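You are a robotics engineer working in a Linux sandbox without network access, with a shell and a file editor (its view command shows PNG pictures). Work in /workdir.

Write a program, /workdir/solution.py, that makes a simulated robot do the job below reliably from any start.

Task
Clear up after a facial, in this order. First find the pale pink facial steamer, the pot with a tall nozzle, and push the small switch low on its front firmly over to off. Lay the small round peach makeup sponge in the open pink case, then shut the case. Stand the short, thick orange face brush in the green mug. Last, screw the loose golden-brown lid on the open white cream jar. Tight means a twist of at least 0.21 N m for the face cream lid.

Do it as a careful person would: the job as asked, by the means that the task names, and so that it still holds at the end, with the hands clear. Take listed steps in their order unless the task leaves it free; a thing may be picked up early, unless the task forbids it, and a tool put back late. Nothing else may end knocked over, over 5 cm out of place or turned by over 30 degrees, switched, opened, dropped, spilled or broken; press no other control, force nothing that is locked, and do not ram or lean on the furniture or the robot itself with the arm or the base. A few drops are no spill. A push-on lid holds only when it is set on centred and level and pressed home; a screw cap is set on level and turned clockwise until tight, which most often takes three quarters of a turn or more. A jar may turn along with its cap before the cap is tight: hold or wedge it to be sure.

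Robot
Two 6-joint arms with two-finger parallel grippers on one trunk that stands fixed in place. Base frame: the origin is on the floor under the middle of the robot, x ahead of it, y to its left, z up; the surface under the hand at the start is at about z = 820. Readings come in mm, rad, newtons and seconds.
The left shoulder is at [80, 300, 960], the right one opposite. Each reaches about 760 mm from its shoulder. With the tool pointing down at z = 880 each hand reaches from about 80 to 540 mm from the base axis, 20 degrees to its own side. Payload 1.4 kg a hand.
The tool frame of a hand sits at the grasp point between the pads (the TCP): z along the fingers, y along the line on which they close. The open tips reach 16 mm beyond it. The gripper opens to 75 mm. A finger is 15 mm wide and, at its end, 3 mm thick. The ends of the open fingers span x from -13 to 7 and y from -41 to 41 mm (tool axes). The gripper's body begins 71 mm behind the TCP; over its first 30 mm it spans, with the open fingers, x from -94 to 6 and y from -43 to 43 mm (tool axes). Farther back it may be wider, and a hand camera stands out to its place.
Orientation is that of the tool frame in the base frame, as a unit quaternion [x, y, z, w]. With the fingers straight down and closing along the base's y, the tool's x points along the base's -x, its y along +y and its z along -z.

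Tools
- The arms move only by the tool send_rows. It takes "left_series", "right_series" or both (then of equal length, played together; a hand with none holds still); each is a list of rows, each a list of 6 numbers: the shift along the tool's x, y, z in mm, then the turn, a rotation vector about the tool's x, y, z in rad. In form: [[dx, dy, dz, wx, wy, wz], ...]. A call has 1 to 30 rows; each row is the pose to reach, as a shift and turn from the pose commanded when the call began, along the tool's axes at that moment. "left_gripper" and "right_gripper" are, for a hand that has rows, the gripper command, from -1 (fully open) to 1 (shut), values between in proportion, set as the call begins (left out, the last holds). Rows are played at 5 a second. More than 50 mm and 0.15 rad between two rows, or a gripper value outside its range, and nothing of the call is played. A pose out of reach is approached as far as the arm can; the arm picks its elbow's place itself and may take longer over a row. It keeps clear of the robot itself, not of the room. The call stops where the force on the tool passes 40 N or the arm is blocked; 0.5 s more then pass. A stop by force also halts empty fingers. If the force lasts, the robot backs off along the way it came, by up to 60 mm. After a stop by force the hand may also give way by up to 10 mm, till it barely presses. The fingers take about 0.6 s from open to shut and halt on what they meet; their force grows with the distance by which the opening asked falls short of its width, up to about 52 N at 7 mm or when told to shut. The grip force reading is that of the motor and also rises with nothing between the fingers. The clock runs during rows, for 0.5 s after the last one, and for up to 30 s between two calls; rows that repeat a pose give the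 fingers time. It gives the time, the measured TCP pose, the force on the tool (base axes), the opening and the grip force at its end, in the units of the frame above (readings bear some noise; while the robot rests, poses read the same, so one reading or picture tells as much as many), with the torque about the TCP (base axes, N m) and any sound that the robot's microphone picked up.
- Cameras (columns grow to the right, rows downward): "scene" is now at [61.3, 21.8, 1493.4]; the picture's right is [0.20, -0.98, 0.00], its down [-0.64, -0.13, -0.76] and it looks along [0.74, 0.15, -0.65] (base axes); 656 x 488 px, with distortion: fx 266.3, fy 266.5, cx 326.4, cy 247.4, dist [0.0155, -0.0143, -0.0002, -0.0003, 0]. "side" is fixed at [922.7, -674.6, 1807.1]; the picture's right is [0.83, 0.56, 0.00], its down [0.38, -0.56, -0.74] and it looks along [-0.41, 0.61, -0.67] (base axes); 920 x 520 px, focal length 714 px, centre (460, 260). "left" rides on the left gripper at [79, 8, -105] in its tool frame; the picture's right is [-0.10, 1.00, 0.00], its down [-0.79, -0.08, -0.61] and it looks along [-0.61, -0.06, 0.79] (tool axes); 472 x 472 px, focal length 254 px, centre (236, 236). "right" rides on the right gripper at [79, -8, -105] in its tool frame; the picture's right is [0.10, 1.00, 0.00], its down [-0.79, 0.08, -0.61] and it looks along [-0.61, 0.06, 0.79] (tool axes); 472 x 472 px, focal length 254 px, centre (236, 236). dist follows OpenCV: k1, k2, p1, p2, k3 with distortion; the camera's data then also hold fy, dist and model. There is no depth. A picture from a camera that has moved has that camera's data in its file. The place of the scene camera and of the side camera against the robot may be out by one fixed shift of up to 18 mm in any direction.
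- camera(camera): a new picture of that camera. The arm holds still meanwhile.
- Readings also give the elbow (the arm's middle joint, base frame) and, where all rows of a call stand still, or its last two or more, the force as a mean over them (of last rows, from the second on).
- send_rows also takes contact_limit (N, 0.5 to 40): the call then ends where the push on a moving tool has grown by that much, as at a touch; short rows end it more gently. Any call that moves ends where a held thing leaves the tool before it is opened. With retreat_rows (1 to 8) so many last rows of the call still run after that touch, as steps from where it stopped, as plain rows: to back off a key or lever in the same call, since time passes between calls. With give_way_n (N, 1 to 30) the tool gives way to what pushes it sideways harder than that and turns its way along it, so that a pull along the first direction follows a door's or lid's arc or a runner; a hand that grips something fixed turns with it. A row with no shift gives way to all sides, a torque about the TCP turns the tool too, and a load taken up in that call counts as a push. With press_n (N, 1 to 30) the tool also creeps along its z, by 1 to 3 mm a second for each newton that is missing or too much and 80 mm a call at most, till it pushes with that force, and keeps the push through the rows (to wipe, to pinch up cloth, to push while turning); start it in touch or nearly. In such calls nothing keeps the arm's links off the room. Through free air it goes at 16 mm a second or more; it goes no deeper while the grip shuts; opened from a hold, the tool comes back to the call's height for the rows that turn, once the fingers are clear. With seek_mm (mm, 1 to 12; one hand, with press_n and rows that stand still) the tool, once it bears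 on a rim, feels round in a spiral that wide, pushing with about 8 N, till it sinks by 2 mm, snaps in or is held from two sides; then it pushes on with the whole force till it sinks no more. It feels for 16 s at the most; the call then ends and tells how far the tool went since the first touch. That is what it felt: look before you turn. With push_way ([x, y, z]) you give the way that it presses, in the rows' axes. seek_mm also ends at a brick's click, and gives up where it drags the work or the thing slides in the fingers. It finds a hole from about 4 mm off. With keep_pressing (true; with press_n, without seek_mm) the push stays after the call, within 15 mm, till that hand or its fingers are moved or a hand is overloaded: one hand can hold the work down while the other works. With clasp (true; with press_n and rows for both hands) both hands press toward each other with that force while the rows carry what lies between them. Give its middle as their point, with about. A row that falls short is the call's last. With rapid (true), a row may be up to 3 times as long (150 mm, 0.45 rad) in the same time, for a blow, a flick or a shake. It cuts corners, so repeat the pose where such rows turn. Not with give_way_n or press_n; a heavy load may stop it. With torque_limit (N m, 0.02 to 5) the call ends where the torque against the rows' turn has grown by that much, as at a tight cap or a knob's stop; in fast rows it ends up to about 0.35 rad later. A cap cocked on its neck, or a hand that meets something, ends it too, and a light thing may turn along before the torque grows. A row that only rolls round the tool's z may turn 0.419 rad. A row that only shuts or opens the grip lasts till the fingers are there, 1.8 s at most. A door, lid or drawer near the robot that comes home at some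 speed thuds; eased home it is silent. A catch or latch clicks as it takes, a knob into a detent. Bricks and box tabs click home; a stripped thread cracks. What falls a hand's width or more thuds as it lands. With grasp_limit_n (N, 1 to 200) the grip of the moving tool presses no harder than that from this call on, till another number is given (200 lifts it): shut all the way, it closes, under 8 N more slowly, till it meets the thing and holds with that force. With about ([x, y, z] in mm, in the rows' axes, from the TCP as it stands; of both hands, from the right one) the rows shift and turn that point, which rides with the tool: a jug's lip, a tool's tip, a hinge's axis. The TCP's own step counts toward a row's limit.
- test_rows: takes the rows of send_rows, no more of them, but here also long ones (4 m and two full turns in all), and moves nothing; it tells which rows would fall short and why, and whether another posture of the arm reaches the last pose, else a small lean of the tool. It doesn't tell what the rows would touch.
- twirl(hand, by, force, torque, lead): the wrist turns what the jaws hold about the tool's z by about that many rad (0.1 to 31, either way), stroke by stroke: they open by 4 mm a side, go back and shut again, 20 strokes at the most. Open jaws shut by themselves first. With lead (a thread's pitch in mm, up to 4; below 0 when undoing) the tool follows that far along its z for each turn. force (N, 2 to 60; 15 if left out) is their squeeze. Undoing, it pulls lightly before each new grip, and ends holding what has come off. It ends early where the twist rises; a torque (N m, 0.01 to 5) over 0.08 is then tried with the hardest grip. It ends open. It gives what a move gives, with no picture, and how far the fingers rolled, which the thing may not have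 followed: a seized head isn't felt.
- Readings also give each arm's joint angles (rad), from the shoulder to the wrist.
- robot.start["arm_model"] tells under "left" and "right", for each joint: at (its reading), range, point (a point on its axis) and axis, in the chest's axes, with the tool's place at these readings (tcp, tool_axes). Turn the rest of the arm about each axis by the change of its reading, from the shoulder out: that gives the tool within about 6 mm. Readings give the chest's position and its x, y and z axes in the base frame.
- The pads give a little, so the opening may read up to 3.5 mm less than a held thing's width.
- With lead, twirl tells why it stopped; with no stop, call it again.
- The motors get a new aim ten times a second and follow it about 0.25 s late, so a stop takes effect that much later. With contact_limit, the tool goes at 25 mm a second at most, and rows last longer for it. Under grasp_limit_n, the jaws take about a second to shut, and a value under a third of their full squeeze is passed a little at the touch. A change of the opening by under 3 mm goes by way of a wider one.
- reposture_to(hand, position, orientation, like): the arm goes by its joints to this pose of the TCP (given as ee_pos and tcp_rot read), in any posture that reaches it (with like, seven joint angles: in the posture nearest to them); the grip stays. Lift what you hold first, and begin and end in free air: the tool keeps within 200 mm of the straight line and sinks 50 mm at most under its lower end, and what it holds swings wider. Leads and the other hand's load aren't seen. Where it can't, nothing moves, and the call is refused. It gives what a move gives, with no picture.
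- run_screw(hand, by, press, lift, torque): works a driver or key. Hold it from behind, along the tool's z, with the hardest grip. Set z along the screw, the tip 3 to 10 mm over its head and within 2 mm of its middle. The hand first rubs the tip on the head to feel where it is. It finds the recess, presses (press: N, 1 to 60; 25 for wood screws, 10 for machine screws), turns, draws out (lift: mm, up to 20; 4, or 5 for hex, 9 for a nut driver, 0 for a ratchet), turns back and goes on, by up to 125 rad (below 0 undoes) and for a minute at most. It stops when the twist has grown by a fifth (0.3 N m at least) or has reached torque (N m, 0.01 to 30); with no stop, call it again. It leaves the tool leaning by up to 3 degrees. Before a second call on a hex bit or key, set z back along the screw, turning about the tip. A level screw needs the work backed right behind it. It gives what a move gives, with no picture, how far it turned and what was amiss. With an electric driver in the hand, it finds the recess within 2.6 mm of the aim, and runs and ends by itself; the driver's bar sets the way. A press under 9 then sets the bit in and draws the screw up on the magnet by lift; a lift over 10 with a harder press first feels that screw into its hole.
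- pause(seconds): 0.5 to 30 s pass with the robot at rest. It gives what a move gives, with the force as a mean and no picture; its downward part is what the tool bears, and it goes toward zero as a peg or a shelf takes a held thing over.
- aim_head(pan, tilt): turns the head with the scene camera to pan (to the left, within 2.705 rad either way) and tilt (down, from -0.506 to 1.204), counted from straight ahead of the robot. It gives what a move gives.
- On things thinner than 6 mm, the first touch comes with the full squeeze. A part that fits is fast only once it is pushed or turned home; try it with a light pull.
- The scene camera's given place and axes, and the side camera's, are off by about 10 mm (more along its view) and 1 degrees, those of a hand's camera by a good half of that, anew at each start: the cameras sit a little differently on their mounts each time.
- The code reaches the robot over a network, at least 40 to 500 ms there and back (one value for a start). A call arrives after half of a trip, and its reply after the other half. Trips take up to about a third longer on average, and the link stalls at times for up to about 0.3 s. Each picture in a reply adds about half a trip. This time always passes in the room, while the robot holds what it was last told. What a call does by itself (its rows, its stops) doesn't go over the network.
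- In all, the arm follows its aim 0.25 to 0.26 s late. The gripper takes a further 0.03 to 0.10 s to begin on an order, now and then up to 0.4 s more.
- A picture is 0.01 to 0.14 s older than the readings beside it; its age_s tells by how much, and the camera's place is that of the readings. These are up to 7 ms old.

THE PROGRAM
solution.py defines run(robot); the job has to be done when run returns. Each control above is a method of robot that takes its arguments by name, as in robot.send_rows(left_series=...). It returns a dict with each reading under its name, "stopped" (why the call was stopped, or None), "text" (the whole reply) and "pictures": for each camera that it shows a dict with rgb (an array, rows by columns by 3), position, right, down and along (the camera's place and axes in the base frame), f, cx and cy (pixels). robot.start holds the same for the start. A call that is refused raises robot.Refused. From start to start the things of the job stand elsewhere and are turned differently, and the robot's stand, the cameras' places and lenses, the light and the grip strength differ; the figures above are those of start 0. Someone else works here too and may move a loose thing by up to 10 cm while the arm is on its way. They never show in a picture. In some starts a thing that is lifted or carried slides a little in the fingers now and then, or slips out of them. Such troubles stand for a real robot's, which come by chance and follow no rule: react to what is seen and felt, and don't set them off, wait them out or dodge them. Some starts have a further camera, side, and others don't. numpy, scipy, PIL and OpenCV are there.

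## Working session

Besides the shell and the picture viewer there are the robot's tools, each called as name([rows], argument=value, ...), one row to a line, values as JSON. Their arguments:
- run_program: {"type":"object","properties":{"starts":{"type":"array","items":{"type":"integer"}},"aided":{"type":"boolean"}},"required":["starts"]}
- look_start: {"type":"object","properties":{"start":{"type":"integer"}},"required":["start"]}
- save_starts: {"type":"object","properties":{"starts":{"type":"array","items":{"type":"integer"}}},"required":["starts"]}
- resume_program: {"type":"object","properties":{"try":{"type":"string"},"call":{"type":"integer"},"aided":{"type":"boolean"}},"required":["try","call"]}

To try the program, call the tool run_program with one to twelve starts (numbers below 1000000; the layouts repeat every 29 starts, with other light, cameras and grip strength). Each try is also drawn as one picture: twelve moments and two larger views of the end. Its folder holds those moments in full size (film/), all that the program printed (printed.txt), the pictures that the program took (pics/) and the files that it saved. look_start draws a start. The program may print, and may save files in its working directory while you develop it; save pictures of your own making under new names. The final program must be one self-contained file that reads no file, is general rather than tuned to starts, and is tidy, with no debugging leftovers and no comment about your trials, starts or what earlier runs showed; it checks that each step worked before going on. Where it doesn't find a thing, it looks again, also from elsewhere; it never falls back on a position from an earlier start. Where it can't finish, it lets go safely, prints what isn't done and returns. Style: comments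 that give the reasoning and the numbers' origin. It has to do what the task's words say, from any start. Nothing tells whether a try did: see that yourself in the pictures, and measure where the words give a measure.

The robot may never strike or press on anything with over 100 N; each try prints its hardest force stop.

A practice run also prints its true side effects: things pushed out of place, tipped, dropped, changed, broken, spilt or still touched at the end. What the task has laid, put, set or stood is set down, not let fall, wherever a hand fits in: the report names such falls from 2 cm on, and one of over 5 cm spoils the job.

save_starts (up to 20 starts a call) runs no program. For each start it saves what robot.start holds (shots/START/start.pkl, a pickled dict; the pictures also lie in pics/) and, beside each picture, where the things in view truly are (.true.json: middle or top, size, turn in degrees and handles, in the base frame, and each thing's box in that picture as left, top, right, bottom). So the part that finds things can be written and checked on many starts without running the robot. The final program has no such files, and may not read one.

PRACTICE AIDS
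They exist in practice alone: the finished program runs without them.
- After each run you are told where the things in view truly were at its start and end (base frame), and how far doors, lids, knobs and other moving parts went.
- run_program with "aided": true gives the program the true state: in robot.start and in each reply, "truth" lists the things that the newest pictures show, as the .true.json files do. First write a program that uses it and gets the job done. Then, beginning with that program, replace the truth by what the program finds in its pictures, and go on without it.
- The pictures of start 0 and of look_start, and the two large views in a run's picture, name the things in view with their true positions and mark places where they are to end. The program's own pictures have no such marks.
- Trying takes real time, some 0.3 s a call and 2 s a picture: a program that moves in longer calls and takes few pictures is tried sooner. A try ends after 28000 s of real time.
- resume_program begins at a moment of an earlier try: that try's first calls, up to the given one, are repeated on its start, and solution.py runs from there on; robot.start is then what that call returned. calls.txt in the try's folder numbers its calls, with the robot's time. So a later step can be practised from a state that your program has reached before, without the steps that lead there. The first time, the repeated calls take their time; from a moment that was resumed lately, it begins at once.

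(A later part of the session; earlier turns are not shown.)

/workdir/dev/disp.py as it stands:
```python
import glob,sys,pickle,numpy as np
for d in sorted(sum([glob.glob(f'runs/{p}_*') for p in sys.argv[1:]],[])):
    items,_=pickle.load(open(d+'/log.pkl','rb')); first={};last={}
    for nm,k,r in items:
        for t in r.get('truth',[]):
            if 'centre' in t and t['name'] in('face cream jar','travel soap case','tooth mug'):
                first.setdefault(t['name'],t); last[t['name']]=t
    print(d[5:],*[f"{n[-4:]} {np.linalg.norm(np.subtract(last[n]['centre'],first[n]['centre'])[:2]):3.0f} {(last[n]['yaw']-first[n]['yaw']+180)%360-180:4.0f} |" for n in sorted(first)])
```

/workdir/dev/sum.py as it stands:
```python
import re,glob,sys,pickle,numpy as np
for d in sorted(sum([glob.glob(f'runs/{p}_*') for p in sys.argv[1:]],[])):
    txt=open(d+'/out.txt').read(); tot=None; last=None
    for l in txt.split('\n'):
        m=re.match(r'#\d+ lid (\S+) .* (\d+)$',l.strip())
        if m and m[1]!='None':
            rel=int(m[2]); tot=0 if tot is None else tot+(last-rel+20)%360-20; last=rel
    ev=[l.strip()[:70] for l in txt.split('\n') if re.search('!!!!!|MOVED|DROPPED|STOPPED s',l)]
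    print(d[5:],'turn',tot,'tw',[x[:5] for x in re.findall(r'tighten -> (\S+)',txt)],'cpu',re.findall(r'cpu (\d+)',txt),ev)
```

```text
start 242: the program ran to its end; ended at 342 s after 199 calls; force stops 0; side effects: none; picture: runs/041_start242/film.png
truly, at the start (base frame, mm): steamer switch middle [726.0, 115.0, 836.0], turned to 9.0 degrees (shut -9.0, open 9.0); makeup sponge middle [610.0, -20.0, 834.0]; travel soap case top [464.0, -162.0, 823.0], turned 140.0 degrees; travel soap case lid middle [438.0, -193.0, 892.0], turned to 100.0 degrees (shut 0.0, open 140.0); silicone face brush middle [606.0, 203.0, 879.0], turned -67.0 degrees; mint mug top [527.0, 525.0, 824.0], turned -98.0 degrees; face cream jar middle [480.0, 249.0, 843.0], turned -70.0 degrees; electric toothbrush middle [419.0, -430.0, 840.0], turned -90.0 degrees; travel soap case middle [464.0, -162.0, 838.0], turned 140.0 degrees; mouthwash bottle middle [450.0, -500.0, 904.0], turned -90.0 degrees; folded glasses middle [650.0, 370.0, 841.0], turned -85.0 degrees; tooth mug middle [525.0, 510.0, 869.0], turned -98.0 degrees; nail polish cap middle [650.0, -250.0, 858.0], turned -90.0 degrees; nail polish bottle middle [650.0, -250.0, 837.0], turned -90.0 degrees; electric toothbrush middle [429.0, -545.0, 840.0], turned -90.0 degrees; left bench drawer middle [560.0, 346.0, 669.0], slid to 0.0 (shut 0.0, open 400.0)
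truly, at the end (base frame, mm): steamer switch middle [726.0, 115.0, 836.0], turned to -9.0 degrees (shut -9.0, open 9.0); makeup sponge middle [463.0, -163.0, 838.0]; travel soap case top [466.0, -160.0, 823.0], turned 140.0 degrees; travel soap case lid middle [466.0, -160.0, 859.0], turned to -0.0 degrees (shut 0.0, open 140.0); silicone face brush middle [523.0, 526.0, 883.0], turned -33.0 degrees; face cream jar middle [477.0, 251.0, 843.0], turned -62.0 degrees; face cream lid middle [477.0, 251.0, 864.0], turned 113.0 degrees; folded glasses middle [650.0, 370.0, 841.0], turned -85.0 degrees; tooth mug middle [525.0, 510.0, 869.0], turned -98.0 degrees; left bench drawer middle [560.0, 346.0, 669.0], slid to 0.0 (shut 0.0, open 400.0); comb middle [765.0, 260.0, 822.0], turned -82.0 degrees; jade bangle middle [755.0, 390.0, 825.0], turned -90.0 degrees; water jug middle [682.0, 536.0, 895.0], turned -120.0 degrees; UV start key middle [842.0, 255.0, 865.0], slid to -0.0 (shut 0.0, open 3.0); mouthwash cap middle [450.0, -500.0, 982.0], turned -90.0 degrees; facial steamer middle [814.0, 110.0, 927.0], turned -90.0 degrees
truly, parts that move: steamer switch turns from -9 (shut) to 9 (open) degrees: 9 at the start, -9 to 9 on the way, -9 at the end; travel soap case lid turns from 0 (shut) to 140 (open) degrees: 100 at the start, -0 to 100 on the way, -0 at the end; left bench drawer slides from 0 (shut) to 400 (open) mm: 0 at the start, 0 to 0 on the way, 0 at the end; middle bench drawer slides from 0 (shut) to 400 (open) mm: 0 at the start, 0 to 0 on the way, 0 at the end; hand soap pump slides from 0 (shut) to 12 (open) mm: -0 at the start, -0 to -0 on the way, -0 at the end; ultrasonic start key slides from 0 (shut) to 3 (open) mm: -0 at the start, -0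 to -0 on the way, -0 at the end; UV start key slides from 0 (shut) to 3 (open) mm: -0 at the start, -0 to -0 on the way, -0 at the end; steamer nozzle turns from 0 (shut) to 45 (open) degrees: -0 at the start, -0 to -0 on the way, -0 at the end
All done.

start 243: the program ran to its end; ended at 391 s after 200 calls; force stops 0; side effects: none; picture: runs/041_start243/film.png
truly, at the start (base frame, mm): steamer switch middle [676.0, 165.0, 836.0], turned to 9.0 degrees (shut -9.0, open 9.0); makeup sponge middle [560.0, 30.0, 834.0]; travel soap case top [371.0, -161.0, 823.0], turned 51.0 degrees; travel soap case lid middle [339.0, -136.0, 892.0], turned to 100.0 degrees (shut 0.0, open 140.0); silicone face brush middle [468.0, 337.0, 879.0], turned -132.0 degrees; mint mug top [453.0, 460.0, 824.0], turned 131.0 degrees; face cream jar middle [533.0, 227.0, 843.0], turned 148.0 degrees; electric toothbrush middle [369.0, -380.0, 840.0], turned -90.0 degrees; mouthwash bottle middle [400.0, -450.0, 904.0], turned -90.0 degrees; travel soap case middle [371.0, -161.0, 838.0], turned 51.0 degrees; mouthwash cap middle [400.0, -450.0, 982.0], turned -90.0 degrees; electric toothbrush middle [379.0, -495.0, 840.0], turned -90.0 degrees; tooth mug middle [443.0, 472.0, 869.0], turned 131.0 degrees; nail polish cap middle [600.0, -200.0, 858.0], turned -90.0 degrees; nail polish bottle middle [600.0, -200.0, 837.0], turned -90.0 degrees; face cream lid middle [420.0, 90.0, 826.0], turned -90.0 degrees
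truly, at the end (base frame, mm): steamer switch middle [676.0, 165.0, 836.0], turned to -9.0 degrees (shut -9.0, open 9.0); makeup sponge middle [372.0, -163.0, 838.0]; travel soap case top [373.0, -162.0, 823.0], turned 52.0 degrees; travel soap case lid middle [373.0, -163.0, 859.0], turned to -0.0 degrees (shut 0.0, open 140.0); silicone face brush middle [452.0, 462.0, 883.0], turned -102.0 degrees; mint mug top [453.0, 460.0, 824.0], turned 131.0 degrees; face cream jar middle [529.0, 227.0, 843.0], turned 141.0 degrees; face cream lid middle [529.0, 227.0, 864.0], turned 104.0 degrees; folded glasses middle [600.0, 420.0, 841.0], turned -85.0 degrees; comb middle [715.0, 310.0, 822.0], turned -82.0 degrees; tooth mug middle [443.0, 472.0, 869.0], turned 131.0 degrees; facial steamer middle [764.0, 160.0, 927.0], turned -90.0 degrees; UV start key middle [792.0, 305.0, 865.0], slid to -0.0 (shut 0.0, open 3.0); jade bangle middle [705.0, 440.0, 825.0], turned -90.0 degrees; left bench drawer middle [510.0, 396.0, 669.0], slid to 0.0 (shut 0.0, open 400.0); mouthwash cap middle [400.0, -450.0, 982.0], turned -90.0 degrees
truly, parts that move: steamer switch turns from -9 (shut) to 9 (open) degrees: 9 at the start, -9 to 9 on the way, -9 at the end; travel soap case lid turns from 0 (shut) to 140 (open) degrees: 100 at the start, -0 to 100 on the way, -0 at the end; hand soap pump slides from 0 (shut) to 12 (open) mm: -0 at the start, -0 to -0 on the way, -0 at the end; left bench drawer slides from 0 (shut) to 400 (open) mm: 0 at the start, 0 to 0 on the way, 0 at the end; UV start key slides from 0 (shut) to 3 (open) mm: -0 at the start, -0 to -0 on the way, -0 at the end; steamer nozzle turns from 0 (shut) to 45 (open) degrees: -0 at the start, -0 to -0 on the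 way, -0 at the end; middle bench drawer slides from 0 (shut) to 400 (open) mm: 0 at the start, 0 to 0 on the way, 0 at the end; toothbrush key slides from 0 (shut) to 3 (open) mm: 0.3 at the start, 0.3 to 0.3 on the way, 0.3 at the end
All done.

start 244: the program ran to its end; ended at 332 s after 177 calls; force stops 0; side effects: none; picture: runs/041_start244/film.png
truly, at the start (base frame, mm): steamer switch middle [726.0, 165.0, 836.0], turned to 9.0 degrees (shut -9.0, open 9.0); makeup sponge middle [610.0, 30.0, 834.0]; travel soap case top [531.0, -162.0, 823.0], turned -169.0 degrees; travel soap case lid middle [539.0, -202.0, 892.0], turned to 100.0 degrees (shut 0.0, open 140.0); silicone face brush middle [423.0, 325.0, 879.0], turned -156.0 degrees; mint mug top [471.0, 447.0, 824.0], turned -18.0 degrees; face cream jar middle [357.0, 193.0, 843.0], turned 44.0 degrees; electric toothbrush middle [419.0, -380.0, 840.0], turned -90.0 degrees; mouthwash bottle middle [450.0, -450.0, 904.0], turned -90.0 degrees; tooth mug middle [486.0, 442.0, 869.0], turned -18.0 degrees; mouthwash cap middle [450.0, -450.0, 982.0], turned -90.0 degrees; travel soap case middle [531.0, -162.0, 838.0], turned -169.0 degrees; electric toothbrush middle [429.0, -495.0, 840.0], turned -90.0 degrees; face cream lid middle [470.0, 90.0, 826.0], turned -90.0 degrees; nail polish cap middle [650.0, -200.0, 858.0], turned -90.0 degrees; folded glasses middle [650.0, 420.0, 841.0], turned -85.0 degrees
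truly, at the end (base frame, mm): steamer switch middle [726.0, 165.0, 836.0], turned to -9.0 degrees (shut -9.0, open 9.0); makeup sponge middle [534.0, -162.0, 838.0]; travel soap case top [531.0, -160.0, 823.0], turned -170.0 degrees; travel soap case lid middle [531.0, -160.0, 859.0], turned to -0.0 degrees (shut 0.0, open 140.0); silicone face brush middle [471.0, 448.0, 883.0], turned -146.0 degrees; face cream jar middle [360.0, 188.0, 843.0], turned 39.0 degrees; face cream lid middle [360.0, 188.0, 864.0], turned 95.0 degrees; tooth mug middle [486.0, 442.0, 869.0], turned -18.0 degrees; folded glasses middle [650.0, 420.0, 841.0], turned -85.0 degrees; left bench drawer middle [560.0, 396.0, 669.0], slid to 0.0 (shut 0.0, open 400.0); mouthwash cap middle [450.0, -450.0, 982.0], turned -90.0 degrees; travel soap case middle [531.0, -160.0, 838.0], turned -170.0 degrees; mouthwash bottle middle [450.0, -450.0, 904.0], turned -90.0 degrees; hand soap pump middle [509.0, -550.0, 975.0], slid to -0.0 (shut 0.0, open 12.0); toothbrush middle [450.0, -651.0, 827.0], turned -90.0 degrees
truly, parts that move: steamer switch turns from -9 (shut) to 9 (open) degrees: 9 at the start, -9 to 9 on the way, -9 at the end; travel soap case lid turns from 0 (shut) to 140 (open) degrees: 100 at the start, -0 to 100 on the way, -0 at the end; hand soap pump slides from 0 (shut) to 12 (open) mm: -0 at the start, -0 to -0 on the way, -0 at the end; left bench drawer slides from 0 (shut) to 400 (open) mm: 0 at the start, 0 to 0 on the way, 0 at the end; middle bench drawer slides from 0 (shut) to 400 (open) mm: 0 at the start, 0 to 0 on the way, 0 at the end; steamer nozzle turns from 0 (shut) to 45 (open) degrees: -0 at the start, -0 to -0 on the way, -0 at the end; UV start key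 slides from 0 (shut) to 3 (open) mm: -0 at the start, -0 to -0 on the way, -0 at the end; toothbrush key slides from 0 (shut) to 3 (open) mm: 0.3 at the start, 0.3 to 0.3 on the way, 0.3 at the end
All done.

start 245: the program ran to its end; ended at 404 s after 193 calls; force stops 0; side effects: none; picture: runs/041_start245/film.png
truly, at the start (base frame, mm): steamer switch middle [726.0, 165.0, 836.0], turned to 9.0 degrees (shut -9.0, open 9.0); makeup sponge middle [610.0, 30.0, 834.0]; travel soap case top [399.0, -7.0, 823.0], turned 13.0 degrees; travel soap case lid middle [390.0, 33.0, 892.0], turned to 100.0 degrees (shut 0.0, open 140.0); silicone face brush middle [604.0, 242.0, 879.0], turned 77.0 degrees; mint mug top [469.0, 490.0, 824.0], turned 31.0 degrees; face cream jar middle [457.0, 295.0, 843.0], turned -49.0 degrees; electric toothbrush middle [419.0, -380.0, 840.0], turned -90.0 degrees; mouthwash bottle middle [450.0, -450.0, 904.0], turned -90.0 degrees; mouthwash cap middle [450.0, -450.0, 982.0], turned -90.0 degrees; tooth mug middle [482.0, 498.0, 869.0], turned 31.0 degrees; electric toothbrush middle [429.0, -495.0, 840.0], turned -90.0 degrees; face cream lid middle [470.0, 90.0, 826.0], turned -90.0 degrees; nail polish cap middle [650.0, -200.0, 858.0], turned -90.0 degrees; hand soap bottle middle [520.0, -550.0, 886.0], turned -90.0 degrees; nail polish bottle middle [650.0, -200.0, 837.0], turned -90.0 degrees
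truly, at the end (base frame, mm): steamer switch middle [726.0, 165.0, 836.0], turned to -9.0 degrees (shut -9.0, open 9.0); makeup sponge middle [399.0, -9.0, 838.0]; travel soap case top [404.0, -9.0, 823.0], turned 13.0 degrees; travel soap case lid middle [404.0, -9.0, 859.0], turned to -0.0 degrees (shut 0.0, open 140.0); silicone face brush middle [466.0, 489.0, 883.0], turned 117.0 degrees; mint mug top [469.0, 490.0, 824.0], turned 31.0 degrees; face cream jar middle [455.0, 295.0, 843.0], turned -51.0 degrees; face cream lid middle [455.0, 295.0, 864.0], turned 81.0 degrees; tooth mug middle [482.0, 498.0, 869.0], turned 31.0 degrees; folded glasses middle [650.0, 420.0, 841.0], turned -85.0 degrees; left bench drawer middle [560.0, 396.0, 669.0], slid to 0.0 (shut 0.0, open 400.0); travel soap case middle [404.0, -9.0, 838.0], turned 13.0 degrees; comb middle [765.0, 310.0, 822.0], turned -82.0 degrees; jade bangle middle [755.0, 440.0, 825.0], turned -90.0 degrees; water jug middle [682.0, 586.0, 895.0], turned -120.0 degrees; mouthwash bottle middle [450.0, -450.0, 904.0], turned -90.0 degrees
truly, parts that move: steamer switch turns from -9 (shut) to 9 (open) degrees: 9 at the start, -9 to 9 on the way, -9 at the end; travel soap case lid turns from 0 (shut) to 140 (open) degrees: 100 at the start, -0 to 100 on the way, -0 at the end; hand soap pump slides from 0 (shut) to 12 (open) mm: -0 at the start, -0 to -0 on the way, -0 at the end; left bench drawer slides from 0 (shut) to 400 (open) mm: 0 at the start, 0 to 0 on the way, 0 at the end; UV start key slides from 0 (shut) to 3 (open) mm: -0 at the start, -0 to -0 on the way, -0 at the end; middle bench drawer slides from 0 (shut) to 400 (open) mm: 0 at the start, 0 to 0 on the way, 0 at the end; steamer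 nozzle turns from 0 (shut) to 45 (open) degrees: -0 at the start, -0 to -0 on the way, -0 at the end; ultrasonic start key slides from 0 (shut) to 3 (open) mm: -0 at the start, -0 to -0 on the way, -0 at the end
All done.

start 254: the program ran to its end; ended at 317 s after 169 calls; force stops 0; side effects: none; picture: runs/041_start254/film.png
truly, at the start (base frame, mm): steamer switch middle [726.0, 165.0, 836.0], turned to 9.0 degrees (shut -9.0, open 9.0); makeup sponge middle [610.0, 30.0, 834.0]; travel soap case top [589.0, -67.0, 823.0], turned 154.0 degrees; travel soap case lid middle [571.0, -103.0, 892.0], turned to 100.0 degrees (shut 0.0, open 140.0); silicone face brush middle [475.0, 311.0, 879.0], turned -158.0 degrees; face cream jar middle [421.0, 180.0, 843.0], turned -120.0 degrees; electric toothbrush middle [419.0, -380.0, 840.0], turned -90.0 degrees; mouthwash bottle middle [450.0, -450.0, 904.0], turned -90.0 degrees; tooth mug middle [419.0, 480.0, 869.0], turned 16.0 degrees; mouthwash cap middle [450.0, -450.0, 982.0], turned -90.0 degrees; electric toothbrush middle [429.0, -495.0, 840.0], turned -90.0 degrees; face cream lid middle [470.0, 90.0, 826.0], turned -90.0 degrees; folded glasses middle [650.0, 420.0, 841.0], turned -85.0 degrees; nail polish cap middle [650.0, -200.0, 858.0], turned -90.0 degrees; nail polish bottle middle [650.0, -200.0, 837.0], turned -90.0 degrees; hand soap bottle middle [520.0, -550.0, 886.0], turned -90.0 degrees
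truly, at the end (base frame, mm): steamer switch middle [726.0, 165.0, 836.0], turned to -9.0 degrees (shut -9.0, open 9.0); makeup sponge middle [594.0, -69.0, 838.0]; travel soap case top [590.0, -66.0, 823.0], turned 154.0 degrees; travel soap case lid middle [591.0, -65.0, 859.0], turned to -0.0 degrees (shut 0.0, open 140.0); silicone face brush middle [405.0, 477.0, 883.0], turned -118.0 degrees; face cream jar middle [426.0, 171.0, 843.0], turned -116.0 degrees; face cream lid middle [426.0, 171.0, 864.0], turned 109.0 degrees; tooth mug middle [419.0, 480.0, 869.0], turned 16.0 degrees; travel soap case middle [590.0, -66.0, 838.0], turned 154.0 degrees; folded glasses middle [650.0, 420.0, 841.0], turned -85.0 degrees; left bench drawer middle [560.0, 396.0, 669.0], slid to 0.0 (shut 0.0, open 400.0); comb middle [765.0, 310.0, 822.0], turned -82.0 degrees; mouthwash cap middle [450.0, -450.0, 982.0], turned -90.0 degrees; mouthwash bottle middle [450.0, -450.0, 904.0], turned -90.0 degrees; facial steamer middle [815.0, 160.0, 927.0], turned -90.0 degrees; hand soap pump middle [509.0, -550.0, 975.0], slid to -0.0 (shut 0.0, open 12.0)
truly, parts that move: steamer switch turns from -9 (shut) to 9 (open) degrees: 9 at the start, -9 to 9 on the way, -9 at the end; travel soap case lid turns from 0 (shut) to 140 (open) degrees: 100 at the start, -0 to 100 on the way, -0 at the end; hand soap pump slides from 0 (shut) to 12 (open) mm: -0 at the start, -0 to -0 on the way, -0 at the end; left bench drawer slides from 0 (shut) to 400 (open) mm: 0 at the start, 0 to 0 on the way, 0 at the end; middle bench drawer slides from 0 (shut) to 400 (open) mm: 0 at the start, 0 to 0 on the way, 0 at the end; steamer nozzle turns from 0 (shut) to 45 (open) degrees: -0 at the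 start, -0 to -0 on the way, -0 at the end; UV start key slides from 0 (shut) to 3 (open) mm: -0 at the start, -0 to -0 on the way, -0 at the end
All done.
```

```bash
cd /workdir && ls && python3 dev/sum.py 041 && python3 dev/disp.py 041
```

```text
all.txt
build.sh
dev
dump.py
dump2.py
pics
runs
shots
solution.py
src
start0
tr.py
v
041_start231 turn 173 tw ['0.290'] cpu ['20'] ["DROPPED ['jar']", "DROPPED ['case']"]
041_start233 turn 177 tw ['0.320'] cpu ['29'] ['#31 send_rows STOPPED stopped in row 3 (left hand): the force on the t']
041_start234 turn 180 tw ['0.28'] cpu ['19'] []
041_start235 turn 180 tw ['0.310'] cpu ['21'] ['#175 send_rows STOPPED stopped in row 6 (left hand): the force on the ', "!!!!! #177 Trouble('stopped in row 6 (left hand): the force on the too"]
041_start238 turn 180 tw ['0.27'] cpu ['18'] []
041_start239 turn 174 tw ['0.290'] cpu ['19'] ["DROPPED ['jar']"]
041_start240 turn 171 tw ['0.290'] cpu ['14'] ["MOVED ['case']", "DROPPED ['jar']", "MOVED ['case']", "DROPPED ['jar']", "DROPPED ['mug']"]
041_start242 turn 177 tw ['0.325'] cpu ['19'] []
041_start243 turn 180 tw ['0.295'] cpu ['28'] ["DROPPED ['jar']", "DROPPED ['jar', 'switch']"]
041_start244 turn 180 tw ['0.32'] cpu ['14'] []
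041_start245 turn 177 tw ['0.325'] cpu ['18'] ["DROPPED ['jar']"]
041_start254 turn 174 tw ['0.3'] cpu ['20'] []
041_start231  jar   4    5 |  mug   0    0 | case   4    0 |
041_start233  jar   4    3 |  mug   0    0 | case   2    0 |
041_start234  jar   3   12 |  mug   0    0 | case   3    0 |
041_start235  jar   4  -54 |  mug   0    0 | case   4   -1 |
041_start238  jar   5   -3 |  mug   0    0 | case   1    0 |
041_start239  jar   4    6 |  mug   0    0 | case   2    0 |
041_start240  jar   9   -1 |  mug   0    0 | case   2    0 |
041_start242  jar   4    8 |  mug   0    0 | case   3    0 |
041_start243  jar   4   -7 |  mug   0    0 | case   2    1 |
041_start244  jar   6   -5 |  mug   0    0 | case   2   -1 |
041_start245  jar   2   -2 |  mug   0    0 | case   5    0 |
041_start254  jar  10    4 |  mug   0    0 | case   1    0 |
```

```bash
cd /workdir && wc -l src/* && grep -n "STOPPED\|!!!!!\|=====" runs/041_start233/out.txt runs/041_start235/out.txt
```

```text
  136 src/a_geom.py
   79 src/b_shapes.py
  102 src/c_view.py
  263 src/d_find.py
   97 src/e_belief.py
  197 src/f_arm.py
  147 src/g_room.py
  252 src/h_bench.py
  156 src/i_hands.py
  219 src/j_steps.py
  214 src/k_lid.py
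   55 src/l_job.py
 1917 total
runs/041_start233/out.txt:1:===== prepare #0
runs/041_start233/out.txt:11:===== switch_off #15
runs/041_start233/out.txt:23:#31 send_rows STOPPED stopped in row 3 (left hand): the force on the tool passed its limit at 40 N (the readings are from after the stop); the commanded pose is now the measured one {}
runs/041_start233/out.txt:24:#32 send_rows STOPPED None {'heard': 'click'}
runs/041_start233/out.txt:27:===== stow_sponge #36
runs/041_start233/out.txt:61:===== shut_case #98
runs/041_start233/out.txt:67:#106 send_rows STOPPED None {'heard': 'click'}
runs/041_start233/out.txt:70:===== stand_brush #109
runs/041_start233/out.txt:89:===== screw_lid #136
runs/041_start235/out.txt:1:===== prepare #0
runs/041_start235/out.txt:15:===== switch_off #19
runs/041_start235/out.txt:29:#34 send_rows STOPPED None {'heard': 'click'}
runs/041_start235/out.txt:32:===== stow_sponge #37
runs/041_start235/out.txt:56:===== shut_case #73
runs/041_start235/out.txt:62:#80 send_rows STOPPED None {'heard': 'click'}
runs/041_start235/out.txt:65:===== stand_brush #83
runs/041_start235/out.txt:84:===== screw_lid #110
runs/041_start235/out.txt:131:#175 send_rows STOPPED stopped in row 6 (left hand): the force on the tool passed its limit at 40 N (the readings are from after the stop); the commanded pose is now the measured one {}
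runs/041_start235/out.txt:132:!!!!! #177 Trouble('stopped in row 6 (left hand): the force on the tool passed its limit at 40 N (the readings are from after the stop); the commanded pose is now the measured one') ['screw_lid', 'g', 'tighten', 'stroke', 'twist', '_play2', 'play', 'send']
```

```bash
cd /workdir && sed -n 8,30p runs/041_start233/out.txt | cut -c1-400; echo; sed -n 84,175p runs/041_start235/out.txt | cut -c1-330
```

```text
#13 look left ('brush',) brush:0.95/1.00/2.5 case:0.98/0.89/1.1 jar:- lid:0.98/1.00/1.1 sponge:0.95/1.00/2.5 switch:0.88/0.87/1.9
#13 travel left [419.5 158.2 979.8] q [-22.  74.  72. -18.  -0.  -0.] lean 20
#15 look left ('jar',) brush:0.95/1.00/0.4 case:- jar:0.92/0.92/0.7 lid:0.96/1.00/0.6 sponge:0.94/0.92/0.6 switch:0.84/0.87/0.6
===== switch_off #15
#15 travel left [645.3 147.6 980.7] q [-19.  40.  30. -29.   3. -57.] lean 40
#17 look left ('switch',) brush:0.97/0.99/2.9 lid:0.83/1.00/3.4 switch:0.94/0.80/3.5
#17 travel left [740.6 119.8 884.8] q [-18.  25.  36. -65.  -2. -92.] lean 54
#19 look left ('switch',) switch:0.96/0.66/0.9
#22 settle 3x [748.5 118.6 861.7] err [ 1.1 -0.7  1.2] [-0.1 -0.3 -0. ] F [-1.  -0.4  1.5]
#23 look left ('switch',) switch:0.96/0.65/0.1
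#26 settle 2x [749.4 116.7 839.5] err [ 0.4  0.2 -0.7] [-0.1 -0.2  0.1] F [-1.4  1.   1.6]
#27 push [-0.  -0.  -2.5] lag [-2.6  1.2 -3.5] tip [758.7 113.4 820.3] ([777.0, 115.0, 836.0], 9.0)
#28 push [ 2.   0.  -2.5] lag [-1.3  3.3 -3.9] tip [760.5 115.6 820.1] ([777.0, 115.0, 836.0], 9.0)
#29 push [ 3.5  0.1 -2.5] lag [-0.1  4.5 -3.4] tip [763.6 116.9 820.7] ([777.0, 115.0, 836.0], 9.0)
#30 push [ 3.5  0.1 -2.5] lag [-1.2  4.3 -3.4] tip [765.5 116.7 820.6] ([777.0, 115.0, 836.0], 9.0)
#31 send_rows STOPPED stopped in row 3 (left hand): the force on the tool passed its limit at 40 N (the readings are from after the stop); the commanded pose is now the measured one {}
#32 send_rows STOPPED None {'heard': 'click'}
#32 push [ 5.   0.1 -2.5] lag [ 1.1  7.7 -3.2] tip [773.3 120.4 820.9] ([777.0, 115.0, 836.0], -9.0)
#36 look left ('switch',) switch:0.96/0.61/1.3
===== stow_sponge #36
#36 travel left [566.8  28.6 950.3] q [-28.  46.  44. -37.  -0.  -0.] lean 40
#39 look left ('sponge',) switch:0.96/0.61/0.7 case:0.99/0.97/0.5 lid:- sponge:0.97/1.00/0.4 switch:0.92/0.82/0.7
#39 travel left [632.5   3.5 895.4] q [-26.  36.  46. -60. -11. -30.] lean 52

===== screw_lid #110
#110 travel left [414.6  50.1 897. ] q [-35.  57.  66. -24.  -1.  -5.] lean 15
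#112 look left ('lid',) case:- lid:0.98/1.00/0.3 switch:0.90/0.76/0.3
#113 settle 1x [418.8  46.5 864.5] err [-0.1 -0.6 -0.4] [-0.1  0.  -0.1] F [-0.2  0.2  2.1]
#114 look left ('lid',) lid:0.98/1.00/0.0
#117 settle 3x [421.2  44.5 846.8] err [ 0.5  0.1 -1.1] [-0.1  0.   0.1] F [ 2.4 -1.3 -0.2]
#121 settle 4x [422.4  43.4 837.9] err [-0.4 -0.1 -0.8] [ 0.1  0.1 -0.1] F [-1.7  0.1 -1. ]
#123 lid None [421.6  43.2 845.5] F [ 0.   0.1 -3. ] Tz -0.01 w 60.2 gap [-0.03, 1.16, -0.25, 0.21, 0.02, -0.03] [(417, 43, 852, -90, 0), (452, 174, 843, 166, 0)] 104
#123 travel left [472.9 168.3 938.4] q [-18.  58.  58. -15.  -1.  -2.] lean 15
#125 look left ('jar',) lid:0.98/1.00 jar:0.91/0.91/0.1 switch:0.90/0.93/0.4
    held [-1.5  0.1 10.6] [-14.6   0.5] w 60.2
#127 settle 2x [472.7 168.5 937.8] err [-0.6  0.4 -0.7] [0.1 0.3 0.1] F [-3.3  1.4 -0.4]
#128 look left ('jar',) lid:0.98/1.00 jar:0.91/0.91/0.0 switch:0.90/0.94/0.1
    held [-1.4  0.1 10.5] [-14.6   0.6] w 60.2
#133 settle 4x [445.1 178.4 889.8] err [-0.3  0.1 -0.9] [ 0.1  0.  -0. ] F [-0.1  0.4 -2.1]
#135 lid None [451.7 176.  865.9] F [ 1.1 -0.5  1.6] Tz 0.0 w 60.2 gap [-0.01, -0.79, -0.33, 0.3, -0.27, -0.06] [(447, 177, 873, -70, 10), (452, 174, 843, 166, 0)] 124
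#135 settle 2x [445.1 178.4 882.8] err [ 0.  -0.2 -1.1] [-0.  -0.3 -0. ] F [ 0.4 -0.2  0.9]
#136 lid None [456.6 173.3 864.7] F [-5.7  1.7  0.6] Tz -0.04 w 60.2 gap [0.03, -0.77, -0.22, -0.44, -0.09, 0.13] [(452, 174, 872, -70, 10), (455, 172, 843, 172, 0)] 118
#137 lid None [460.9 171.2 859.6] F [-6.6  2.2  1.9] Tz -0.06 w 60.2 gap [-0.06, -1.36, -0.31, -0.69, 0.41, 0.21] [(458, 172, 866, -69, 1), (457, 172, 844, 174, 1)] 117
#138 lid 10.0 [459.4 172.6 858.2] F [-1.   0.4 10.5] Tz 0.01 w 60.2 gap [-0.08, -3.15, 1.53, 0.48, 0.32, 0.11] [(457, 172, 866, -69, 0), (457, 172, 843, 174, 0)] 117
#139 lid 14.0 [461.7 172.1 857.5] F [-2.7  0.8 14.5] Tz 0.07 w 60.2 gap [0.05, -4.32, 2.42, -1.29, 0.9, -1.23] [(456, 172, 865, -178, 1), (457, 172, 844, 172, 1)] 10
#140 lid 0.0 [461.3 171.4 859. ] F [-1.   0.7  0.1] Tz 0.06 w 60.2 gap [-0.03, -0.12, 0.07, -0.3, 0.47, -0.72] [(456, 172, 865, -178, 1), (457, 172, 844, 171, 1)] 11
#143 look left ('lid',) lid:0.85/0.94/2.7
#143 travel left [449.5 177.6 921.6] q [-17.  63.  70. -22.  -1.  -3.] lean 15
#145 look left ('lid',) lid:0.98/1.00/2.0 switch:0.89/0.91/0.3
#146 settle 1x [452.6 174.6 896.4] err [-0.6  0.6  1.4] [ 0.2 -0.2  0.4] F [-1.2  1.5  0.7]
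#147 look left ('lid',) lid:0.98/1.00/0.6 switch:0.88/0.85/0.1
#148 settle 1x [455.  173.3 882.9] err [ 0.5 -0.4 -0.4] [ 0.2 -0.  -0. ] F [0.2 0.9 1.3]
#153 settle 5x [456.1 172.9 876.2] err [-0.4 -0.3 -0.5] [ 0. -0. -0.] F [-2.6  0.6  0.8]
#155 lid None [404.7 174.8 858.8] F [ 5.7 -0.8  0. ] Tz -0.02 w 60.2 gap [-0.16, 0.47, 0.12, 0.29, 0.06, 0.38] [(401, 175, 865, -179, 0), (401, 175, 843, 171, 0)] 10
#155 settle 1x [399.1 176.5 875.8] err [ 1.7 -0.2  0.4] [ 0.  -0.3 -0.2] F [ 4.2 -0.2  0.4]
#158 look left ('lid',) case:0.98/0.91/1.1 lid:0.98/1.00/0.7 switch:0.86/0.82/0.3
#158 travel left [397.3 176.1 921.1] q [-20.  70.  79. -19.   2.  10.] lean 10
#160 look left ('lid',) lid:0.98/1.00/0.2 switch:0.86/0.79/0.1
#161 settle 1x [400.1 175.6 896.7] err [-0.7 -0.4  0.3] [0.3 0.5 0.1] F [-1.4  0.3  1.4]
#162 look left ('lid',) lid:0.98/0.99/0.2 switch:0.78/0.65/0.1
#163 settle 1x [401.7 175.5 883.3] err [-0.1  0.2 -0.8] [-0.1  0.3  0.2] F [-0.1 -0.8  1.3]
#164 settle 1x [402.5 175.4 876.6] err [-0.2 -0.1 -0.7] [-0.   0.   0.1] F [ 0.  -0.3  1.8]
#166 lid 36.0 [401.3 176.8 851.5] F [ 1.5 -0.5 32.7] Tz 0.04 w 59.8 gap [-0.07, -7.99, 5.51, -1.06, 0.26, 0.1] [(401, 175, 864, -179, 0), (401, 175, 843, 171, 0)] 10
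#167 lid 36.0 [401.5 176.7 851.2] F [ 2.8 -1.3 37.1] Tz -0.01 w 59.8 gap [-0.05, -8.56, 6.25, -2.31, 0.23, 0.08] [(401, 175, 864, -179, 0), (401, 175, 843, 171, 0)] 10
#168 lid 36.0 [401.2 175.6 851. ] F [-1.1  0.5 35.6] Tz 0.09 w 59.8 gap [-0.23, -8.76, 5.98, -2.04, -0.24, -0.79] [(401, 175, 864, 167, 0), (401, 175, 843, 171, 0)] 356
#169 lid 36.0 [401.1 175.2 850.9] F [ 0.8 -0.3 36.7] Tz 0.06 w 59.8 gap [-0.3, -8.78, 5.97, -1.9, -0.5, -0.69] [(401, 175, 864, 152, 0), (401, 175, 843, 171, 0)] 341
#170 lid 36.0 [401.3 175.2 850.5] F [ 0.9  0.2 36.6] Tz 0.04 w 59.8 gap [-0.49, -8.89, 5.72, -1.59, -0.77, -1.22] [(401, 175, 864, 138, 0), (402, 175, 843, 171, 0)] 327
#171 lid 36.0 [401.3 175.  850.4] F [-0.4  1.2 36. ] Tz 0.18 w 59.8 gap [-0.67, -8.73, 5.76, -1.89, -0.89, -2.02] [(401, 175, 864, 124, 0), (402, 175, 843, 170, 0)] 314
#172 lid 36.0 [400.9 171.5 850.6] F [-0.7  0.6 35.9] Tz 0.15 w 59.8 gap [-0.41, -8.88, 5.59, -1.54, -0.73, -2.64] [(401, 172, 864, 109, 1), (401, 172, 843, 161, 0)] 308
#173 lid 36.0 [399.3 166.6 850.7] F [-0.2 -0.2 36.2] Tz 0.16 w 59.8 gap [-0.09, -8.68, 5.91, -1.93, 0.16, -2.44] [(398, 166, 864, 93, 1), (398, 166, 843, 146, 0)] 307
#174 lid 36.0 [395.8 164.3 850.7] F [-2.3 -1.1 36.9] Tz 0.17 w 59.8 gap [0.19, -9.07, 6.03, -2.62, 0.97, -2.76] [(394, 162, 864, 78, 1), (394, 162, 843, 131, 1)] 307
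#175 send_rows STOPPED stopped in row 6 (left hand): the force on the tool passed its limit at 40 N (the readings are from after the stop); the commanded pose is now the measured one {}
!!!!! #177 Trouble('stopped in row 6 (left hand): the force on the tool passed its limit at 40 N (the readings are from after the stop); the commanded pose is now the measured one') ['screw_lid', 'g', 'tighten', 'stroke', 'twist', '_play2', 'play', 'send']
#179 travel left [384.3 163.5 920.8] q [-23.  71.  81. -20.   0.   3.] lean 10
#181 look left ('lid',) case:0.98/0.94/0.2 lid:0.98/0.99/1.7 switch:0.88/0.82/0.0
#183 settle 2x [385.4 161.9 896.3] err [-1.  -0.2 -0.9] [ 0.1  0.1 -0.2] F [-1.3  1.   1.1]
#184 look left ('lid',) lid:0.98/1.00/0.1 switch:0.69/0.64/0.1
#185 settle 1x [386.8 161.3 882.7] err [-0.5  0.5 -0.6] [-0.  -0.1 -0. ] F [-0.1  0.   1.6]
#190 settle 5x [387.6 161.1 876. ] err [ 1.2 -0.7  1.7] [-0.1 -0.3 -0. ] F [ 3.  -1.6 -0.6]
#192 lid 35.0 [386.1 161.8 850.8] F [ 0.1  0.2 31.1] Tz 0.02 w 59.8 gap [-0.01, -7.54, 5.25, -1.03, 0.03, 0.14] [(386, 160, 864, 65, 0), (386, 160, 843, 119, 0)] 306
#193 lid 35.0 [386.2 161.7 850.6] F [ 2.  -0.2 35. ] Tz 0.01 w 59.8 gap [0.0, -8.02, 6.16, -2.49, 0.03, 0.13] [(386, 160, 864, 65, 0), (386, 160, 843, 119, 0)] 306
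#194 lid 35.0 [386.1 160.8 850.5] F [-2.   1.1 33.6] Tz 0.38 w 59.8 gap [-0.31, -8.27, 5.83, -1.83, -0.72, -2.48] [(386, 160, 864, 52, 0), (386, 160, 843, 114, 0)] 298
#195 lid 35.0 [387.3 159.2 850.3] F [-1.3  0.3 34.3] Tz 0.36 w 59.8 gap [-0.42, -8.26, 5.83, -1.32, -0.74, -2.62] [(387, 158, 864, 38, 0), (387, 158, 843, 101, 0)] 297
#196 lid 35.0 [387.7 156.6 850.4] F [-0.2  0.3 33.9] Tz 0.24 w 59.8 gap [-0.47, -8.45, 5.66, -0.79, -0.35, -2.53] [(387, 155, 864, 22, 0), (387, 155, 843, 86, 0)] 296
#197 lid 2.0 [392.8 155.3 857.4] F [-1.2  0.4  1.2] Tz 0.07 w 59.8 gap [-0.19, -0.59, 0.07, 1.19, 1.08, -0.6] [(388, 154, 864, 20, 0), (388, 155, 843, 84, 0)] 296
#198 lid 2.0 [390.6 154.2 857.5] F [-3.7 -0.   1.7] Tz -0.1 w 59.8 gap [0.44, -0.95, 0.29, 0.4, 1.15, 0.4] [(385, 152, 864, 49, 1), (385, 152, 844, 112, 1)] 297
#201 look left ('lid',) case:0.75/0.86/0.2 lid:0.98/0.99/1.4
#201 travel left [381.6 156.8 921.2] q [-24.  71.  81. -20.   1.   4.] lean 10
#203 look left ('lid',) case:0.98/0.95/0.1 lid:0.98/0.99/2.3 switch:0.85/0.79/0.1
#204 settle 1x [385.  154.3 895.1] err [-0.5 -0.2  0.7] [0.1 0.1 0. ] F [0.9 0.6 1.1]
#205 look left ('lid',) case:0.99/0.90/0.1 lid:0.98/1.00/0.5 switch:0.75/0.64/0.0
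#206 settle 1x [386.5 153.8 882.2] err [0.4 0.2 0.3] [-0.1 -0.2  0.2] F [ 1.2 -0.8  1.1]
#207 settle 1x [387.2 153.5 875.4] err [-0.4 -0.4 -0.7] [ 0.1  0.  -0.1] F [-0.5 -0.6  0.8]
#209 lid 35.0 [386.  154.7 850.3] F [ 0.6 -0.5 31.5] Tz -0.04 w 57.9 gap [-0.02, -7.55, 5.34, -1.19, 0.07, -0.02] [(385, 152, 864, 49, 0), (385, 152, 843, 112, 0)] 297
#210 lid 35.0 [386.2 154.8 850.1] F [ 2.5 -0.9 35. ] Tz 0.0 w 57.9 gap [-0.03, -8.16, 6.06, -2.46, 0.04, 0.01] [(385, 152, 864, 49, 0), (385, 152, 843, 112, 0)] 297
#211 lid 35.0 [385.7 154.  850.1] F [-1.1  0.2 34.5] Tz 0.38 w 57.9 gap [-0.25, -8.28, 5.91, -2.12, -0.86, -2.81] [(385, 152, 864, 37, 0), (385, 152, 843, 100, 0)] 297
#212 lid 35.0 [386.8 153.7 850. ] F [-1.1  0.5 34.5] Tz 0.34 w 57.9 gap [-0.33, -8.26, 5.94, -1.86, -1.18, -2.56] [(386, 152, 864, 22, 0), (386, 152, 843, 85, 0)] 297
#213 lid 2.0 [391.4 152.5 857.2] F [-3.8  2.   0.8] Tz 0.12 w 57.9 gap [-0.24, -0.6, 0.14, 0.43, -0.02, -0.46] [(386, 153, 864, 20, 0), (386, 153, 843, 83, 0)] 297
#214 lid 2.0 [391.8 151.  857.1] F [-0.6 -0.5  1.3] Tz -0.04 w 57.9 gap [0.2, -0.55, 0.17, 0.46, 0.18, 0.37] [(386, 149, 864, 49, 0), (386, 149, 843, 112, 0)] 297
#217 look left ('lid',) case:0.98/0.89/0.1 lid:0.98/0.99/0.9 switch:0.86/0.78/0.2
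    tighten -> 0.31000000000000005
#217 travel left [380.4 154.2 920.1] q [-24.  76.  88. -27.   1.   4.] lean 15
#219 look left ('lid',) case:0.97/1.00/0.1 lid:0.98/1.00/0.7 switch:0.85/0.79/0.1
#223 settle 4x [384.2 152.1 895.4] err [ 0.5 -1.1  0.9] [-0.1 -0.2 -0.1] F [-0.8  1.2 -2.3]
#224 look left ('lid',) lid:0.98/1.00/0.2 switch:0.87/0.84/0.0
#226 settle 2x [386.4 151.2 882. ] err [-0.3 -0.5 -0.3] [ 0.1  0.  -0.3] F [1.  0.2 1.6]
#227 settle 1x [387.5 150.8 875.4] err [-0.1  0.5 -0.3] [-0.1  0.1  0. ] F [-0.5  0.4  1.8]
#229 lid None [454.5 173.4 857.2] F [-6.3  0.9 -0.2] Tz 0.06 w 58.2 gap [0.3, -0.68, -0.39, -0.27, -0.17, -0.22] [(450, 171, 864, 49, 0), (450, 171, 843, 112, 0)] 297
#229 settle 1x [452.  176.1 873.8] err [-1.8 -1.1 -0.3] [-0.   0.2  0.2] F [-3.9  1.2  0.9]
#232 look left ('lid',) lid:0.98/1.00/1.1 switch:0.86/0.83/0.2
cpu 21.207349185
```

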